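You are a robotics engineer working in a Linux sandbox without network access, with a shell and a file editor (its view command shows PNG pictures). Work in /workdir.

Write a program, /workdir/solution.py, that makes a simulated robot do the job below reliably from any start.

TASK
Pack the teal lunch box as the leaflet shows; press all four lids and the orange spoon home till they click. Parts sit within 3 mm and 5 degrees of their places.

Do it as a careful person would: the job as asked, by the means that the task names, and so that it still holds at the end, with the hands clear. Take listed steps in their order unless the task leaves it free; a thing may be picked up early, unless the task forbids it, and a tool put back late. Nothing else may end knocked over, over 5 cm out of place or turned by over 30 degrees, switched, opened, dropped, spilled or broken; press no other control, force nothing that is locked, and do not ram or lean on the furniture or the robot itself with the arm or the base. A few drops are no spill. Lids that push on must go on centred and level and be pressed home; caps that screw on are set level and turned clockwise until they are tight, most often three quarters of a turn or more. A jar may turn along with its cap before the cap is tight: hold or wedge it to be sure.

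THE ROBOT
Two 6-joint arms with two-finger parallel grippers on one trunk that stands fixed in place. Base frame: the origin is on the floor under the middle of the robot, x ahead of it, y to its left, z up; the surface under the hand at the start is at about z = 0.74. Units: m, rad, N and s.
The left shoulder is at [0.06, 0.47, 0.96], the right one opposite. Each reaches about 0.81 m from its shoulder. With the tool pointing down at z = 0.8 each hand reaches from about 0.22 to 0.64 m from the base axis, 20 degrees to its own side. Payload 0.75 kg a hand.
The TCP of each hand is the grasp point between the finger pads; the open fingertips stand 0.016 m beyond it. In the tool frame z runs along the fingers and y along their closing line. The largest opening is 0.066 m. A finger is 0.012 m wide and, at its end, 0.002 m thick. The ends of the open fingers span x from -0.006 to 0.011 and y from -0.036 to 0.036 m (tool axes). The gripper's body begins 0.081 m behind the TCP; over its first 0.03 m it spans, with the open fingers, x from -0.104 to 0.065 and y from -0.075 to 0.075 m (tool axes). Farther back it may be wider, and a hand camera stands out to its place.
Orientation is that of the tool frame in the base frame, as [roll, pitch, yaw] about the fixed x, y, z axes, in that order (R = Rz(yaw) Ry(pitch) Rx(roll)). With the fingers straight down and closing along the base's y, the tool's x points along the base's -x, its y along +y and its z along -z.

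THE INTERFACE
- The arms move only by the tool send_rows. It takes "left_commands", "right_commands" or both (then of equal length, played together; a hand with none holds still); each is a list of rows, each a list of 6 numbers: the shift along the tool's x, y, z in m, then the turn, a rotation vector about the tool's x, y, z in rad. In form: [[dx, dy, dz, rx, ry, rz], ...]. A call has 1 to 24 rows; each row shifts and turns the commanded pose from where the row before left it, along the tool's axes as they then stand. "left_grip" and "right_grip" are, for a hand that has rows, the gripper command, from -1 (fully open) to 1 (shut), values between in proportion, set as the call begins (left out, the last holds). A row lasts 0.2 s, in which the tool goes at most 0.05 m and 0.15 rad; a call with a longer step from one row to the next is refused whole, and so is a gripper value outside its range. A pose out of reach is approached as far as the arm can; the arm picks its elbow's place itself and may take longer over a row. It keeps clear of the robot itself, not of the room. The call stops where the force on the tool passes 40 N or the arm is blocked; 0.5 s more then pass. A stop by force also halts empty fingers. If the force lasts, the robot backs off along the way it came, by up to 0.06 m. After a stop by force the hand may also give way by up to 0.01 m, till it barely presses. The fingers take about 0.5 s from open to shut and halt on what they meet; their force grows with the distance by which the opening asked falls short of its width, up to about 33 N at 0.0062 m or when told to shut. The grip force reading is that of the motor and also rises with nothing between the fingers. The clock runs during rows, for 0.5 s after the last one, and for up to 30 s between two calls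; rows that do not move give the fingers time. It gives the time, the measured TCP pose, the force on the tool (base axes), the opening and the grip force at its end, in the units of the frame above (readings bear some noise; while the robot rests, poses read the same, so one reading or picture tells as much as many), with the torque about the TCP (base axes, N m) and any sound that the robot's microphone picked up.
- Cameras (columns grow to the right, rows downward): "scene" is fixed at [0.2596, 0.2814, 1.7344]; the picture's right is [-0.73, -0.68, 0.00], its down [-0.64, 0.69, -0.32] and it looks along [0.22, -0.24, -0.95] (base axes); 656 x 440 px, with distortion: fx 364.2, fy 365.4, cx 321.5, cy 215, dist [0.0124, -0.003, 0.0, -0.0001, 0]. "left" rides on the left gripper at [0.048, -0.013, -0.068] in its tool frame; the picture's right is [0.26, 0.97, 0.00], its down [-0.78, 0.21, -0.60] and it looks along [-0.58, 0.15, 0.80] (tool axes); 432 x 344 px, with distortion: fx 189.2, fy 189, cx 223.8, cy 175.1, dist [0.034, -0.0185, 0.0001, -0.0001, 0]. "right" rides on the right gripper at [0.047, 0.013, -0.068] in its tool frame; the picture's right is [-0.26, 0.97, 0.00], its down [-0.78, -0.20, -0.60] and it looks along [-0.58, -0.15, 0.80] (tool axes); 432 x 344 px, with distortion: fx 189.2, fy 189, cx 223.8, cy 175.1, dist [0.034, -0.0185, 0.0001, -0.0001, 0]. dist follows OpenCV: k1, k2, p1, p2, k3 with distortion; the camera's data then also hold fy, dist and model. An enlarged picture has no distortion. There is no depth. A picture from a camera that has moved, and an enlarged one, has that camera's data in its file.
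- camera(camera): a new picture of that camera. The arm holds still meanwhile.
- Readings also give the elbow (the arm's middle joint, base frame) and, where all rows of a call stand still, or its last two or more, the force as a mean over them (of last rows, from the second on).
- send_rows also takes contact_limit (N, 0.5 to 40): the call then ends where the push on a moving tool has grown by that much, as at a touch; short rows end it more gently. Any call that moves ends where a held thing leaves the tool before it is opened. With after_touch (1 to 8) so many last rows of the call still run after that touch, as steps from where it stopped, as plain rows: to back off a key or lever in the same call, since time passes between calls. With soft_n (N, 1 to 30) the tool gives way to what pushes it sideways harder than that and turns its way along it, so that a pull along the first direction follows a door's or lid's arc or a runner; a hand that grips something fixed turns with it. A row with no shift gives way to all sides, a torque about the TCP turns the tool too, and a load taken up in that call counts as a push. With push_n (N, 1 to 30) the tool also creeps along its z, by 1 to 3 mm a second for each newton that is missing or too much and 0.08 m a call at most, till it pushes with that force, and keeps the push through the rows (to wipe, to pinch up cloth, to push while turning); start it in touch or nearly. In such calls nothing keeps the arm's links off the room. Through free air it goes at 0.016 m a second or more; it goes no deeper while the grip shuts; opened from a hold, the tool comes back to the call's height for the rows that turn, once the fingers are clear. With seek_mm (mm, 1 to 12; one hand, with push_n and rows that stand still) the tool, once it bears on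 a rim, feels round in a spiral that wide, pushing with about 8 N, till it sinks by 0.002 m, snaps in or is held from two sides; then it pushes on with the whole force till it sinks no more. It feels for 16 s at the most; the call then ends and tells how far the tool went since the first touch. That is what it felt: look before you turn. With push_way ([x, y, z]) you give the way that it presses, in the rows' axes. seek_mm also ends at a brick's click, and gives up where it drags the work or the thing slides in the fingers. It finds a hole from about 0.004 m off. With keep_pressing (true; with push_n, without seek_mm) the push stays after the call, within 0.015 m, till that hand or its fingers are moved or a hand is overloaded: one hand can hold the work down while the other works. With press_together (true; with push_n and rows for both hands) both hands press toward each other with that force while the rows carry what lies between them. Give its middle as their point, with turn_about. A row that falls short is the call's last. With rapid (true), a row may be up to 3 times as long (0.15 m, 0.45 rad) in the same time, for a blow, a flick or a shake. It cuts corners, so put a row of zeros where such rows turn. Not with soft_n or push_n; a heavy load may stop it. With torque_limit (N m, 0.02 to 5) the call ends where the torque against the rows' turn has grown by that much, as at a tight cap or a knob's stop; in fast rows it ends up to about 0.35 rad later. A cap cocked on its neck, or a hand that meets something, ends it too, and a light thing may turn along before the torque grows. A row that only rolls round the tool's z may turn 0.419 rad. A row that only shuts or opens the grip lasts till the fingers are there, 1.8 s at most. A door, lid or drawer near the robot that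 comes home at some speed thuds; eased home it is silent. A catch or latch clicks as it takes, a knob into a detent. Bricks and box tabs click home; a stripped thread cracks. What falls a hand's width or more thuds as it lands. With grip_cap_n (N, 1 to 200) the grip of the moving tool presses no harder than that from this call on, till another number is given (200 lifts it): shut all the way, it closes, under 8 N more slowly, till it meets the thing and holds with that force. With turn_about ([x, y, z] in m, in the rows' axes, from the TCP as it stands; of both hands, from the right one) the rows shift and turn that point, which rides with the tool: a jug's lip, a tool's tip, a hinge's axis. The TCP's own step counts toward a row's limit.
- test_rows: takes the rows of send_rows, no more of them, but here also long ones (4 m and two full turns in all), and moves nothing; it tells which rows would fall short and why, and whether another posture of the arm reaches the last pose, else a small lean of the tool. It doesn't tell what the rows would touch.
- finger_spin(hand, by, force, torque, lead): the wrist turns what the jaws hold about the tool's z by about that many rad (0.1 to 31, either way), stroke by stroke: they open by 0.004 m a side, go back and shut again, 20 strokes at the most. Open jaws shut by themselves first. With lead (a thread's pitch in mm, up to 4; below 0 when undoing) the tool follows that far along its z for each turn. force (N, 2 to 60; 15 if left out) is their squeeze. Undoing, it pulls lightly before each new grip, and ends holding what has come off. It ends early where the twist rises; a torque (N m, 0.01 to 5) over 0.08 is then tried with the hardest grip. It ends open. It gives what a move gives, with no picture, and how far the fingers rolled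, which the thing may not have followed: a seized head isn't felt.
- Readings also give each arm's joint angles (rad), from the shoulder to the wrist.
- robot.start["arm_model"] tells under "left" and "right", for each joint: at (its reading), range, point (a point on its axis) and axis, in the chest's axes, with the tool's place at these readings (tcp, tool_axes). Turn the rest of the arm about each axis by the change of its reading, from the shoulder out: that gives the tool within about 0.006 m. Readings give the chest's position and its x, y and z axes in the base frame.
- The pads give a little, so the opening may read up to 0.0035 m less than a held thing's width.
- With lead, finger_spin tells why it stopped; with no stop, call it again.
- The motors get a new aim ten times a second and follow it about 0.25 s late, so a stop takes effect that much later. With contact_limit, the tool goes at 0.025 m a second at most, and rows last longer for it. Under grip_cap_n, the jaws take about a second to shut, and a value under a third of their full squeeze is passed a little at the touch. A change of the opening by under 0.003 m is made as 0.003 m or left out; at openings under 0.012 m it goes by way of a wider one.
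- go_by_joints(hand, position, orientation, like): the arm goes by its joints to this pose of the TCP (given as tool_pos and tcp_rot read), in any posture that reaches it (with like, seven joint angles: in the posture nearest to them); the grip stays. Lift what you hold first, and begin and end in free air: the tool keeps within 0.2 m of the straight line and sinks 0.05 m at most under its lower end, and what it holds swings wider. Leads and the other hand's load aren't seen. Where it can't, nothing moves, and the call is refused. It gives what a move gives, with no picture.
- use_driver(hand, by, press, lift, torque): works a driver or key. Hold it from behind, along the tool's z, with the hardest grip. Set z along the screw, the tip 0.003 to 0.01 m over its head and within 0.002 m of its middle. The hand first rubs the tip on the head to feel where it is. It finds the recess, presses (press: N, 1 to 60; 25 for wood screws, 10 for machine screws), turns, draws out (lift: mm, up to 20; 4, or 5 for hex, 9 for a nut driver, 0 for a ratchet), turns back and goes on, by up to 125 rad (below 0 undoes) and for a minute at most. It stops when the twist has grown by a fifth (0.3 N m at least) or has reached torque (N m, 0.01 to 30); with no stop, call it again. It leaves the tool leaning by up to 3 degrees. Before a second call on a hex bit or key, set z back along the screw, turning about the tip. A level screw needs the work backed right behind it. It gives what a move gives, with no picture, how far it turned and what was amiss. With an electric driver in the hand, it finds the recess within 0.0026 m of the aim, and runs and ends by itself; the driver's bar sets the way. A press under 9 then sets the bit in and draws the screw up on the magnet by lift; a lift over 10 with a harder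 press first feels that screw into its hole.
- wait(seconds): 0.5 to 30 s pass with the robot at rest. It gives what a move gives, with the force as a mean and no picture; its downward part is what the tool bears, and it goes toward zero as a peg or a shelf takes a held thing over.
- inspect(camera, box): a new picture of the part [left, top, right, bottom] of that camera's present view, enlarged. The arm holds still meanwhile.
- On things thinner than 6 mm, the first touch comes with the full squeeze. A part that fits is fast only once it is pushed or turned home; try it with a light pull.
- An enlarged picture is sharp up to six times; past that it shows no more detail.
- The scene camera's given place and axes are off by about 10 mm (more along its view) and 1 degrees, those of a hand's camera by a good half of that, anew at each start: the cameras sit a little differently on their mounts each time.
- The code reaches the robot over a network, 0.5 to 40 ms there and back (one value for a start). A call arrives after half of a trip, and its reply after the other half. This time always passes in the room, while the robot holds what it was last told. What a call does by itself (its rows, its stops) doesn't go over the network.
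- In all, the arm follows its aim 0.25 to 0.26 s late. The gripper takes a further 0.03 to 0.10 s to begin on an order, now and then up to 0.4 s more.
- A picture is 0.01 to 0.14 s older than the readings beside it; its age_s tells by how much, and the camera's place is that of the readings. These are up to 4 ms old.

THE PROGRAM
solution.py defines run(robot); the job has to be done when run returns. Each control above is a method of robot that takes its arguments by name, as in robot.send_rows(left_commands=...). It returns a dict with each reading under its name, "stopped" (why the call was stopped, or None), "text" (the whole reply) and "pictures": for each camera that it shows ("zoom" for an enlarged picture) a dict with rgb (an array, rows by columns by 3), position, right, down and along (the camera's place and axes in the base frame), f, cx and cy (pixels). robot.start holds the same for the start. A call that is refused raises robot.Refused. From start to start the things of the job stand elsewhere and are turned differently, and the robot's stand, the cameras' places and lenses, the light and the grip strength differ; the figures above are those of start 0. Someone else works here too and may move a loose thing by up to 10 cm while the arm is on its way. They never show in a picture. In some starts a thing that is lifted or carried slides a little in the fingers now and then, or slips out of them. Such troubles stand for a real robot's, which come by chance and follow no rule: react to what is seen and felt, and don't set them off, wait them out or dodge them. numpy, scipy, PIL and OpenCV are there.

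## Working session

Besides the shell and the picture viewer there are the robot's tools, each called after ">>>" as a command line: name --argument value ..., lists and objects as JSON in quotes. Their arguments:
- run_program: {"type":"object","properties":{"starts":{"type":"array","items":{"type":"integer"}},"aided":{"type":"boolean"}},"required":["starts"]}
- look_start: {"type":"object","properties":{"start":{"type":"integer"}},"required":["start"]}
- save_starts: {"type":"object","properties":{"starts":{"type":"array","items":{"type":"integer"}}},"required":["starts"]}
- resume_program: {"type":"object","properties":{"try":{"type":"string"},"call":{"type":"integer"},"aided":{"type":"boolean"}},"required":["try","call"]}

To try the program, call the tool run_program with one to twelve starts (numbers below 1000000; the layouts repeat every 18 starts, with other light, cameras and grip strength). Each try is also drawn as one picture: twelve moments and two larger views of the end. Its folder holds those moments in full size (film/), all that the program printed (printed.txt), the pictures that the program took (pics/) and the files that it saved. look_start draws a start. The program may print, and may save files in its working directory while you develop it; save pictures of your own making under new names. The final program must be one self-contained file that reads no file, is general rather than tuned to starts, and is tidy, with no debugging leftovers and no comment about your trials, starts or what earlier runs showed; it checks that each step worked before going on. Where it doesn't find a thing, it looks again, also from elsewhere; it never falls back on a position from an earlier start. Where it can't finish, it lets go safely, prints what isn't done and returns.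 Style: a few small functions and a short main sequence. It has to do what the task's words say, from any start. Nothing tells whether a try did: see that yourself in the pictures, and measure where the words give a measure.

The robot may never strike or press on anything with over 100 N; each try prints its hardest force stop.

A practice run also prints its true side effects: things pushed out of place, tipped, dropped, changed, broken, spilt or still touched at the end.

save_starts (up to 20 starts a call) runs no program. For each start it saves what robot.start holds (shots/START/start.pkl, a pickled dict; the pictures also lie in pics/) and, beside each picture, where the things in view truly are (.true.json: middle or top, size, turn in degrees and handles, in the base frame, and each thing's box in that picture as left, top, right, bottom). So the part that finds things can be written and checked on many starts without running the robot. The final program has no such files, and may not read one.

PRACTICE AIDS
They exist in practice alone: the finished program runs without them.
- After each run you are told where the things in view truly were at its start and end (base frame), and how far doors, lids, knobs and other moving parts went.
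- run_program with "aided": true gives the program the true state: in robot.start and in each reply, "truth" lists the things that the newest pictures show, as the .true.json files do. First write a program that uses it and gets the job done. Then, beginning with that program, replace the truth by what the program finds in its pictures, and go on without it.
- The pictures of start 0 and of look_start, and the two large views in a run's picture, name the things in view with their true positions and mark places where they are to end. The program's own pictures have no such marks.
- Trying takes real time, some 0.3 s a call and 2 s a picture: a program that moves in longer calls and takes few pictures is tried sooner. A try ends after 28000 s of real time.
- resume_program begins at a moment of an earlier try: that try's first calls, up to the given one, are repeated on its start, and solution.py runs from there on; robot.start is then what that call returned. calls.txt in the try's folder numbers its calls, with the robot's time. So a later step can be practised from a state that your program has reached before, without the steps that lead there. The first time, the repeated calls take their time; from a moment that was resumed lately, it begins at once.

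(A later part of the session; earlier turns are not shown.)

```bash
cd /workdir; ls; ls src dev runs; wc -l src/*.py; cat src/10_basics.py src/20_shapes.py
```

```text
__pycache__
dev
lg
mk
p
pics
runs
shots
show
solution.py
src
start0
dev:
a1.py
a2.py
best.pkl
cams5.pkl
cams5b.pkl
cams5c.pkl
cams8.pkl
e1.py
e2.py
e3.py
e4.py
e5.py
e6.py
e7.py
e8.py
e9.py
explib.py
fingersets.pkl
g1.py
g10.py
g2.py
g3.py
g4.py
g5.py
g6.py
g7.py
g8.py
g9.py
k.py
leaf.py
old_arm.py
old_basics.py
old_colour.py
old_vision.py
ortho.py
rec.py
rows6.pkl
sheet.py
t1.py
t2.py
t3.py
v.py
w.py

runs:
002_start0
003_start4
004_start0
005_start12
006_start12
007_start0
007_start12
008_start12
009_start12
010_start12
011_start10
011_start13
011_start15
011_start17
011_start2
011_start3
011_start4
011_start5
011_start7
011_start8
012_start0
012_start15
012_start3
012_start7
013_start0
013_start12
013_start15
013_start2
013_start3
013_start4
013_start5
013_start7

src:
10_basics.py
20_shapes.py
30_vision.py
40_arm.py
50_bench.py
60_plan.py
70_work.py
80_jobs.py
  115 src/10_basics.py
  175 src/20_shapes.py
  272 src/30_vision.py
  287 src/40_arm.py
  157 src/50_bench.py
  127 src/60_plan.py
  163 src/70_work.py
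   57 src/80_jobs.py
 1353 total
"""Packs the teal lunch box as its leaflet shows.

The hand cameras fit the outlines of known shapes to their pictures. This keeps one map of all things and tells where
each hand truly is in it. One hand fetches a part and puts it in while the other one watches.
"""
from collections import namedtuple
from dataclasses import dataclass
from itertools import combinations, product

import cv2
import numpy as np
from scipy.spatial import ConvexHull
from scipy.spatial.transform import Rotation

MM = 0.001
DEG = np.pi / 180
TABLE = 0.74
inv = np.linalg.inv
norm = np.linalg.norm


class Trouble(Exception):
    """A step did not work."""


# ---------------------------------------------------------------- poses

def turn(vector):
    return cv2.Rodrigues(np.array(vector, float))[0]


def about_x(angle):
    return turn((angle, 0, 0))


def about_y(angle):
    return turn((0, angle, 0))


def about_z(angle):
    return turn((0, 0, angle))


def pose(position=(0, 0, 0), rotation=np.eye(3)):
    matrix = np.eye(4)
    matrix[:3, :3], matrix[:3, 3] = rotation, position
    return matrix


def flat(x, y, z, yaw=0.0):
    return pose((x, y, z), about_z(yaw))


def raised(matrix, height):
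    return pose((0, 0, height)) @ matrix


def at(x=0, y=0, z=0, yaw=0, tilt=0):
    """A pose given in mm and degrees."""
    return pose(np.array([x, y, z]) * MM, about_z(yaw * DEG) @ about_y(tilt * DEG))


def yaw_of(matrix):
    return np.arctan2(matrix[1, 0] - matrix[0, 1], matrix[0, 0] + matrix[1, 1])


def wrap(angle, period=2 * np.pi):
    return (angle + period / 2) % period - period / 2


def apply(matrix, points):
    return np.asarray(points) @ matrix[:3, :3].T + matrix[:3, 3]


def apply_each(matrices, points):
    return points @ matrices[..., :3, :3].swapaxes(-1, -2) + matrices[..., None, :3, 3]


def offset(a, b):
    """Shift and turn, in the outer axes, that lead from pose a to pose b."""
    return np.concatenate([b[:3, 3] - a[:3, 3], Rotation.from_matrix(b[:3, :3] @ a[:3, :3].T).as_rotvec()])


def moved(a, step):
    return pose(a[:3, 3] + step[:3], turn(step[3:]) @ a[:3, :3])


def spread(*values):
    """Three lengths in mm and three angles in degrees, in m and rad."""
    return np.array(values, float) * np.repeat([MM, DEG], 3)


def grid(reaches, steps):
    """Points about the origin, so far along each axis and so far apart."""
    axes = [np.arange(-(reach // step), reach // step + 1) * step for reach, step in np.broadcast(reaches, steps)]
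    return np.stack(np.meshgrid(*axes), -1).reshape(-1, len(axes))


class Frame:
    """A pose, in the room or in a parent frame."""

    found = True

    def __init__(self, local, parent=None):
        self.local, self.parent = local, parent

    @property
    def pose(self):
        return self.local if self.parent is None else self.parent.pose @ self.local

    def chain(self):
        return [self] + (self.parent.chain() if self.parent else [])

    def attach(self, parent):
        self.local, self.parent = (inv(parent.pose) @ self.pose if parent else self.pose), parent


# ---------------------------------------------------------------- shapes, in mm from the middle of a thing's foot

class Piece:
    """A convex solid. If it has a colour, its outline is looked for; below the height floor it is too vague to measure by."""

    def __init__(self, points, colour=None, solid=True, floor=-np.inf):
        self.points, self.colour, self.floor = np.vstack(points) * MM, colour, floor * MM
        self.middle = (self.points.min(0) + self.points.max(0)) / 2
        self.radius = norm(self.points - self.middle, axis=1).max()
        self.planes = np.unique(ConvexHull(self.points).equations.round(7), axis=0) if solid else None

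    def edges(self, spacing):
        """Points along the solid's edges, and across its faces."""
        pairs = {tuple(sorted(pair)) for face in ConvexHull(self.points).simplices for pair in combinations(face, 2)}
        return np.vstack([np.linspace(a, b, int(norm(b - a) / spacing) + 2) for a, b in self.points[list(pairs)]])

    def cut(self, depths):
        """Its part in front of a plane, given how far its points lie before that."""
        front, back = depths > 0, depths <= 0
        share = (depths[front, None] / (depths[front, None] - depths[back]))[..., None]
        crossings = self.points[front, None] * (1 - share) + self.points[back] * share
        return np.vstack([self.points[front], crossings.reshape(-1, 3)])

    def corners(self, pixels):
        return cv2.convexHull(pixels.astype(np.float32), returnPoints=False)[:, 0]

    def hides(self, eye, points):
        rays = points - eye
        hidden = norm(np.cross(rays, self.middle - eye), axis=1) < self.radius * norm(rays, axis=1)
        normals = self.planes[:, :3]
        slope = rays[hidden] @ normals.T + 1e-12
        crossing = -(normals @ eye + self.planes[:, 3] + 0.3 * MM) / slope
        hidden[hidden] = np.where(slope < 0, crossing, 0).max(1) < np.where(slope > 0, crossing, 1).min(1).clip(max=1)
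        return hidden


class Line(Piece):
    """A closed edge, with its colour on the left as seen from above."""

    def __init__(self, points, colour):
        super().__init__(points, colour, solid=False)

    def cut(self, depths):
        ahead, deeper = np.roll(self.points, -1, 0), np.roll(depths, -1)
        crossings = self.points + (ahead - self.points) * (depths / (depths - deeper + 1e-12))[:, None]
        return np.stack([self.points, crossings], 1)[np.c_[depths > 0, depths * deeper < 0]]

    def corners(self, pixels):
        return np.arange(len(pixels))[::-1]


class Space(Piece):
    """Room to be kept out of, which neither shows in pictures nor hides anything."""

    def hides(self, eye, points):
        return np.zeros(len(points), bool)


class Body(Frame):
    """A thing. It looks the same after a turn by period degrees; if ends is 2, only details tell one end from the other."""

    def __init__(self, name, pieces, period=360, ends=1):
        super().__init__(np.eye(4))
        self.name, self.pieces, self.period, self.ends, self.found = name, pieces, period * DEG, ends, False
        self.symmetries = np.array([at(yaw=yaw) for yaw in range(0, 360, period)])
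        self.points = np.vstack([piece.points for piece in pieces])
        self.radius = norm(self.points[:, :2], axis=1).max()


def circle(radius, z, x=0, y=0):
    angles = np.arange(48) * np.pi / 24
    return np.c_[x + radius * np.cos(angles), y + radius * np.sin(angles), np.full(48, z)]


def rounded(length, width, radius, z):
    angles = (np.arange(4)[:, None] + np.linspace(0, 1, 4)).ravel() * np.pi / 2
    centres = np.repeat([(1, 1), (-1, 1), (-1, -1), (1, -1)], 4, axis=0) * (length / 2 - radius, width / 2 - radius)
    return np.c_[centres + radius * np.c_[np.cos(angles), np.sin(angles)], np.full(16, z)]


def slab(length, width, radius, *levels):
    """A rounded block; each level is a height and how far the sides stand in there."""
    return [rounded(length - 2 * inset, width - 2 * inset, max(radius - inset, 0.1), z) for z, inset in levels]


def lathe(*levels):
    return [circle(radius, z) for z, radius in levels]


def block(xs, ys, zs):
    return list(product(xs, ys, zs))


def box_shape():
    pieces = [Piece(slab(228, 158, 5.6, (1, 0), (57.8, 0.2)), "teal", solid=False, floor=15),
              Line(rounded(227.6, 157.6, 5.4, 57.8), "bright"), Line(rounded(222.4, 152.4, 2.8, 57.8)[::-1], "bright"),
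              Piece(block((-111, 111), (-76, 76), (0, 4)))]
    for side in (1, -1):
        pieces += [Piece(block((111 * side, 114 * side), (-76, 76), (0, 57.8))),
                   Piece(block((-111, 111), (76 * side, 79 * side), (0, 57.8))),
                   Piece(block((107 * side, 111 * side), (8, 17), (4, 50))),
                   Piece(block((17.5 + 16 * side, 26.5 + 16 * side), (-76, -72), (4, 50)))]
    return pieces + [Line(circle(r, z, x, 45), "any") for x in (-70, 0, 70) for r, z in ((23.25, 4.3), (25.06, 8.1))]


def divider_shape(length, ribs=()):
    half = length / 2
    top = [(-half, -1.5, 46), (half, -1.5, 46), (half, 1.5, 46), (-half, 1.5, 46)]
    return ([Piece(block((-half, half), (-1.5, 1.5), (0, 46)), "cream"), Line(top, "bright")]
            + [Piece(block((x - 1, x + 1), (-5.5, -1), (0, 39)), "any") for x in ribs])


def box_lid_shape():
    clips = [block((30 * end, 38 * end), (-50 + 6.2 * side, -50 + 9 * side), (9, 18.5)) for end in (1, -1) for side in (1, -1)]
    return [Piece(slab(232, 162, 7.7, (6, 0.5), (6.5, 0), (8.5, 0), (9, 0.5)), "teal"),
            Piece(slab(221, 151, 3, (0, 0), (6, 0))),
            Piece(slab(90, 15, 2, (9, 0), (25, 0), (26.4, 0.6), (27, 2)), "cream"),
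            Piece(block((-50, -47), (-60, -40), (9, 17)), "cream")] + [Piece(clip, "cream") for clip in clips]


def spoon_shape():
    bowl = np.vstack(lathe((0, 4), (1.5, 8.5), (4, 12.5), (7.5, 15.3), (10.5, 16))) * (21 / 16, 1, 1) + (45.5, 0, 0)
    return [Piece(block((-66.5, 26), (-6, 6), (0, 10)), "orange"), Piece(bowl, "orange")]


def pot_shape(colour):
    return [Piece(lathe((0, 21.2), (1.2, 22.4), (39.3, 25), (40, 24.4)), colour)]


def pot_lid_shape(colour):
    return [Piece(lathe((0, 28.5), (10, 28.5), (11, 27.5)), colour)]


def burrito_shape():
    """Only the upper part of the foil looks silver."""
    def roll(height, *levels):
        half = np.vstack(lathe(*levels))[:, [2, 0, 1]] + (0, 0, height)
        return [half, half * (-1, 1, 1)]
    return [Space(roll(18, (43, 18), (49.5, 15.5), (52, 11.5))), Piece(roll(21, (43, 15), (48, 13), (50, 9)), "foil")]


def ice_shape():
    return [Piece(slab(72, 20, 3, (0, 3), (0.9, 0.9), (3, 0), (42, 0), (44.1, 0.9), (45, 3)), "blue")]


def mandarin_shape():
    return [Piece(lathe(*zip((0, 2, 6, 12, 18, 25, 31, 35, 37), (12, 18, 22.6, 24.85, 25, 24.2, 21.5, 16, 10))), "orange")]


def tray_shape(width, colour):
    return [Piece(slab(width, 344, 14, (1, 0), (9, 0)), colour, solid=False), Piece(slab(width, 344, 14, (0, 0), (4, 0)))]


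def surroundings_shape(width, inward):
    """Around a tray whose y leads away from the robot: the table's edge, the leaflet behind it, and others' things beside it."""
    along = (-inward * (width / 2 + 200), inward * (width / 2 + 300))
    blocks = [block(along, (-400, -182), (0, 3)), block((along[0], -inward * (width / 2 + 40)), (-172, 210), (0, 60))]
    return [Space(corners) for corners in blocks + [block(along, (207 + 20 * k, 400), (0, 60 + 60 * k)) for k in range(4)]]


def finger_section(side, behind):
    """The corners of a finger so far behind its tip, in the tool's axes and with the fingers shut."""
    return block((-1.04 - 0.34 * behind, 8.6 + 0.206 * behind),
                 (side * (0.1 + 0.088 * behind), side * (1.6 + 0.43 * behind)), [16 - behind])


def finger_shape(side):
    return [Piece(finger_section(side, 0) + finger_section(side, 34), "dark"),
            Piece(block((-15, 18), (side * 1, side * 19), [-16]) + block((-33, 30), (side * 2, side * 28), (-34, -66)))]


def palm_shape():
    return [Piece(block((-104, 65), (-75, 75), (-130, -81))), Piece(block((-45, 45), (-45, 45), (-260, -130)))]
```

```bash
cd /workdir; cat src/30_vision.py
```

```text
# ---------------------------------------------------------------- fitting shapes to pictures

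HUES = {  # each colour's range, as a stretch in the plane of warmth and greenness
    "green": (0.2 + 0.55j, 0.95 + 0.68j), "red": (0.85 - 0.28j, 2.1 - 0.4j), "yellow": (1.35 + 0.45j, 2.6 + 0.95j),
    "orange": (1.35 + 0.14j, 2.6 + 0.3j), "wood": (0.6 + 0.08j, 1.1 + 0.15j), "foil": (0.02j, 0.3 + 0.05j),
}
FOIL_GRAIN = 2 * MM  # how ragged the edge of crumpled foil looks
DETAIL = "any"  # the colour of faint edges, which are looked for only once the rest fits
CHANCE = np.random.default_rng(0)

Outline = namedtuple("Outline", "body piece points normals grain")


def likeness(rgb, colour):
    """A measure that is higher by one or more on a thing of this colour than beside it."""
    red, green, blue = np.moveaxis(np.log(rgb + 8), -1, 0)
    if colour == "bright":
        return 8 * green
    if colour == "dark":
        return -3 * np.maximum(red, np.maximum(green, blue))
    if colour == "teal":
        return 4.5 * np.minimum(green - red, 0.6)
    if colour == "blue":
        return 5 * np.minimum(blue - green, 0.4)
    if colour == "cream":
        return 2.5 * red + 5 * np.minimum(red - blue, 0.45)
    start, end = HUES[colour]
    hue = red - blue + 1j * (green - (red + blue) / 2) - start
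    return -2 * np.log(np.abs(hue - (hue / (end - start)).real.clip(0, 1) * (end - start)) + 0.15)


class Picture:
    """An undistorted picture and the frame of the camera that took it."""

    def __init__(self, data, camera):
        self.rgb = cv2.GaussianBlur(data["rgb"].astype(np.float32), (0, 0), 0.7)
        self.f, self.centre, self.camera = data["f"], np.array([data["cx"], data["cy"]]), camera
        self.size = np.array(self.rgb.shape[1::-1])
        self.maps = {}

    def project(self, points):
        local = apply(inv(self.camera.pose), points)
        depth = np.maximum(local[..., 2], 5 * MM)
        return local[..., :2] / depth[..., None] * self.f + self.centre, depth

    def contains(self, pixels):
        return ((pixels > 3) & (pixels < self.size - 4)).all(-1)

    def likeness(self, colour, x, y):
        if colour not in self.maps:
            self.maps[colour] = likeness(self.rgb, colour).astype(np.float32).ravel()
        column, row = (np.clip(value + 0.5, 0, size - 1).astype(np.int32) for value, size in zip((x, y), self.size))
        return self.maps[colour].take(row * self.size[0] + column)


def outline(picture, body, piece, spacing):
    """Points along a piece's outline, in the body's frame, with their outward normals in the picture."""
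    place = body.pose
    points = piece.cut(apply(inv(picture.camera.pose) @ place, piece.points)[:, 2] - 25 * MM)
    if len(points) < 3:
        return Outline(body, piece, points[:0], points[:0, :2], 1)
    pixels, depth = picture.project(apply(place, points))
    first = piece.corners(pixels)
    second = np.roll(first, -1)
    steps = pixels[second] - pixels[first]
    lengths = norm(steps, axis=1).clip(1e-9, 3000)
    ends = np.cumsum(lengths)
    along = np.arange(spacing / 2, ends[-1], spacing)
    side = np.searchsorted(ends, along)
    a, b, share = first[side], second[side], 1 - (ends[side] - along) / lengths[side]
    share = (share * depth[a] / (share * depth[a] + (1 - share) * depth[b]))[:, None]
    normals = steps[side][:, ::-1] * (1, -1) / norm(steps[side], axis=1)[:, None]
    grain = max(1, FOIL_GRAIN * picture.f / depth.mean()) if piece.colour == "foil" else 1
    samples = (1 - share) * points[a] + share * points[b]
    keep = samples[:, 2] > piece.floor
    if piece.colour == "bright":  # a top is brighter than its wall, where that is in sight
        rays = samples - apply(inv(place), picture.camera.pose[:3, 3])
        keep = np.cross(points[b] - points[a], rays)[:, 2] < -0.1 * norm(points[b] - points[a], axis=1) * norm(rays, axis=1)
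    return Outline(body, piece, samples[keep], normals[keep], grain)


def trace(picture, bodies, scene, fine=False, spacing=5, crop=True):
    """The outlines of bodies, as far as the scene leaves them in sight."""
    lines = [outline(picture, body, piece, spacing) for body in bodies for piece in body.pieces
             if piece.colour and (fine or piece.colour != DETAIL)]
    world = np.vstack([np.zeros((0, 3))] + [apply(line.body.pose, line.points) for line in lines])
    seen = picture.contains(picture.project(world)[0]) | (not crop)
    for body in scene:
        back = inv(body.pose)
        eye, local = apply(back, picture.camera.pose[:3, 3]), apply(back, world)
        for piece in body.pieces:
            if piece.planes is not None:
                seen[seen] = ~piece.hides(eye, local[seen])
    keeps = np.split(seen, np.cumsum([len(line.points) for line in lines]))
    return [line._replace(points=line.points[keep], normals=line.normals[keep]) for line, keep in zip(lines, keeps) if keep.any()]


def contrast(picture, lines, shifts, margin, count):
    """For each shift of the lines, the share of about count of their points that lie within margin of a fitting edge."""
    back = inv(picture.camera.pose)
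    every = max(1, sum(len(line.points) for line in lines) // count)
    total, used, first = np.zeros(len(shifts)), 0, 0
    for line in lines:
        points, normals = line.points[first::every], line.normals[first::every].astype(np.float32)
        first = (first - len(line.points)) % every
        local = apply(back @ line.body.pose, points).astype(np.float32)
        x, y, z = (a[:, None] + b for a, b in zip((shifts @ back[:3, :3].T).astype(np.float32).T, local.T))
        scale = np.float32(picture.f) / np.maximum(z, 0.02)
        x, y = x * scale + np.float32(picture.centre[0]), y * scale + np.float32(picture.centre[1])
        dx, dy = normals.T * np.float32(margin * line.grain)
        inside, outside = (picture.likeness(line.piece.colour, x + k * dx, y + k * dy) for k in (-1, 1))
        total, used = total + np.clip(inside - outside, -0.3, 1).sum(1), used + len(points)
    return total / max(used, 1)


def best_shifts(sights, shifts, margin, usual=np.inf):
    """The shifts that lay lines best on pictures, with their scores, best first. A sight is a picture, lines and a sign."""
    def score(width, count):
        sizes = [np.sqrt(sum(len(line.points) for line in lines)) for _, lines, _ in sights]
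        return sum(size * contrast(picture, lines, sign * shifts, width, count + 2 * len(lines))
                   for size, (picture, lines, sign) in zip(sizes, sights)) / max(sum(sizes), 1) - 0.03 * (norm(shifts, axis=1) / usual) ** 2
    shifts = shifts[np.argsort(-score(margin, 12))[:60 + len(shifts) // 30]]
    scores = (score(margin, 130) + 0.3 * score(margin / 2, 130)) / 1.3
    order = np.argsort(-scores)
    return shifts[order], scores[order]


def find_edges(picture, line, reach):
    """For each point of a line, how many pixels outside it the three likeliest edges lie, and how clear they are (0 to 1)."""
    pixels, normals = picture.project(apply(line.body.pose, line.points))[0], line.normals * line.grain
    steps = np.arange(-reach - 3.5, reach + 3.6, 0.5)
    ray = pixels[:, None] + steps[:, None] * normals[:, None]
    profile = sum(cv2.remap(picture.rgb, (ray + aside * normals[:, None, ::-1] * (1, -1)).astype(np.float32), None,
                            cv2.INTER_LINEAR, borderMode=cv2.BORDER_REPLICATE) for aside in (-1.5, 0, 1.5)) / 3
    slope = norm(profile[:, 8:-4] - profile[:, 4:-8], axis=2) / (profile[:, 6:-6].max(2) + 40)
    fall = np.ones_like(slope)
    if line.piece.colour != DETAIL:
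        like = likeness(profile, line.piece.colour)
        fall = np.clip(like[:, 2:-10] - like[:, 10:-2], 0, 1)
        if line.piece.colour == "foil":
            slope = np.maximum(like[:, 4:-8] - like[:, 8:-4], 0) / 6
    low, top, high, fall = slope[:, :-2], slope[:, 1:-1], slope[:, 2:], fall[:, 1:-1]
    clarity = np.minimum(top / 0.1, 1) * np.clip(2 * fall - 0.3, 0, 1)
    clarity *= (top >= low) & (top > high) & (clarity > 0.3)
    shifts = steps[7:-7] + 0.25 * np.clip((high - low) / np.maximum(2 * top - low - high, 1e-6), -1, 1)
    best = np.argsort(-clarity * np.sqrt(top) * np.exp(-0.5 * (steps[7:-7] / reach) ** 2))[:, :3]
    return np.take_along_axis(shifts, best, 1), np.take_along_axis(clarity, best, 1)


def sensitivity(picture, line):
    """By how many pixels a line's points move outward as they shift and turn about the origin."""
    world, normals = apply(line.body.pose, line.points), line.normals / line.grain
    pixels, depth = picture.project(world)
    slope = np.c_[normals * picture.f, -((pixels - picture.centre) * normals).sum(1)] / depth[:, None]
    slope = slope @ picture.camera.pose[:3, :3].T
    return np.c_[slope, np.cross(world, slope)]


def lever(frame):
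    """The shift and turn about the origin that a small step of a frame amounts to."""
    axes = frame.parent.pose[:3, :3] if frame.parent else np.eye(3)
    return np.block([[axes, np.cross(frame.pose[:3, 3], axes, axis=0)], [np.zeros((3, 3)), axes]])


@dataclass
class Match:
    """How an outline agrees with pictures: the hits among the count of its main points, and a merit that includes details."""
    hits: int = 0
    count: int = 0
    merit: float = 0

    def __add__(self, other):
        return Match(self.hits + other.hits, self.count + other.count, self.merit + other.merit)

    @property
    def share(self):
        return self.hits / (self.count + 4)


def total(matches, bodies):
    return sum((matches[body] for body in bodies if body in matches), Match())


class Guess:
    """Frames that may be moved, each with how far off its present pose may be. Steps count in these spreads."""

    def __init__(self, spreads):
        self.frames, self.spreads = list(spreads), np.array(list(spreads.values()))
        self.poses = self.present()

    def offsets(self):
        steps = [offset(first, frame.local) for first, frame in zip(self.poses, self.frames)]
        return (steps / np.maximum(self.spreads, 1e-9) * (self.spreads > 0)).ravel()

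    def slopes(self, sights):
        """By how many pixels the points of lines in pictures move outward with each step."""
        levers = [lever(frame) * spreads for frame, spreads in zip(self.frames, self.spreads)]
        return np.vstack([sensitivity(picture, line) @ np.hstack([
            ((frame in line.body.chain()) - (frame in picture.camera.chain())) * matrix
            for frame, matrix in zip(self.frames, levers)]) for picture, line in sights])

    def move(self, steps):
        for frame, step in zip(self.frames, steps.reshape(-1, 6) * self.spreads):
            frame.local = moved(frame.local, step)

    def present(self):
        return [frame.local for frame in self.frames]

    def restore(self, poses):
        for frame, local in zip(self.frames, poses):
            frame.local = local

    def undo(self):
        self.restore(self.poses)


def surprise(offsets):
    """How many points on edges it takes to make such offsets believable. Large ones do happen, as when a thing slips."""
    return 8 * np.log1p(offsets ** 2 / 4).sum(-1)


def settle(slopes, edges, clarity, offsets, trials, scales):
    """Draws each trial step toward the edges that are near it. Gives the best one, and its stiffness."""
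    for scale in scales:
        misses = edges - (trials @ slopes.T)[..., None]
        weights = clarity / (1 + (misses / scale) ** 2) ** 2 / max(1, scale) ** 2
        weights *= weights == weights.max(-1, keepdims=True)
        springs = 1.5 / (1 + (offsets + trials) ** 2 / 4)
        stiffness = (slopes.T * weights.sum(-1)[:, None]) @ slopes + springs[:, None] * np.eye(len(offsets))
        pull = (weights * misses).sum(-1) @ slopes - springs * (offsets + trials)
        trials = trials + np.linalg.solve(stiffness, pull[..., None])[..., 0]
    gains = (clarity / (1 + (edges - (trials @ slopes.T)[..., None]) ** 2)).max(-1).sum(-1)
    best = (gains - surprise(offsets + trials)).argmax()
    return trials[best], stiffness[best]


def search(slopes, edges, clarity, offsets, scales, leaps):
    """The step that lays most points on edges. In a leap, points that lie on none are tried on those around them."""
    step, stiffness = settle(slopes, edges, clarity, offsets, np.zeros((1, len(offsets))), scales)
    for _ in range(leaps):
        misses = edges - (slopes @ step)[:, None]
        ways = np.linalg.solve(stiffness, slopes.T).T
        play = (ways * slopes).sum(1, keepdims=True) + 0.001
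        odds = np.cumsum(clarity * np.sqrt(play.clip(max=4)) * ((np.abs(misses) < 1.3) * clarity == 0).all(1, keepdims=True))
        rows, which = np.unravel_index(np.searchsorted(odds, odds[-1] * CHANCE.random(24)), edges.shape)
        ways = ways[rows] / play[rows] * misses[rows, which, None]
        step, stiffness = settle(slopes, edges, clarity, offsets, step + np.vstack([0 * step, ways]), (3, 2, 1.4, 1))
    return step


def fit(pictures, bodies, scene, guess, rounds=((6, 0), (4, 0), (2, 0), (2, 0))):
    """Moves the frames of a guess till the bodies fit the pictures, and tells how well each body then matches.

    Each round has a reach in pixels and a number of leaps.
    """
    matches = {body: Match() for body in bodies}
    for reach, leaps in rounds:
        sights = [(picture, line) for picture in pictures for line in trace(picture, bodies, scene, fine=reach < 6)]
        if not sights:
            return matches
        edges, clarity = map(np.vstack, zip(*(find_edges(*sight, reach) for sight in sights)))
        slopes, offsets = guess.slopes(sights), guess.offsets()
        step, used = -offsets, slopes.any(0)
        step[used] = search(slopes[:, used], edges, clarity, offsets[used], min(reach, 8) * np.array([0.6, 0.4, 0.3]), leaps)
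        guess.move(step)
    hits = ((np.abs(edges - (slopes @ step)[:, None]) < 1.3) & (clarity > 0)).any(1)
    for (_, line), good in zip(sights, np.split(hits, np.cumsum([len(line.points) for _, line in sights]))):
        main = line.piece.colour != DETAIL
        matches[line.body] += Match(main * good.sum(), main * len(good), good.sum() - 0.5 * (~good).sum())
    return matches
```

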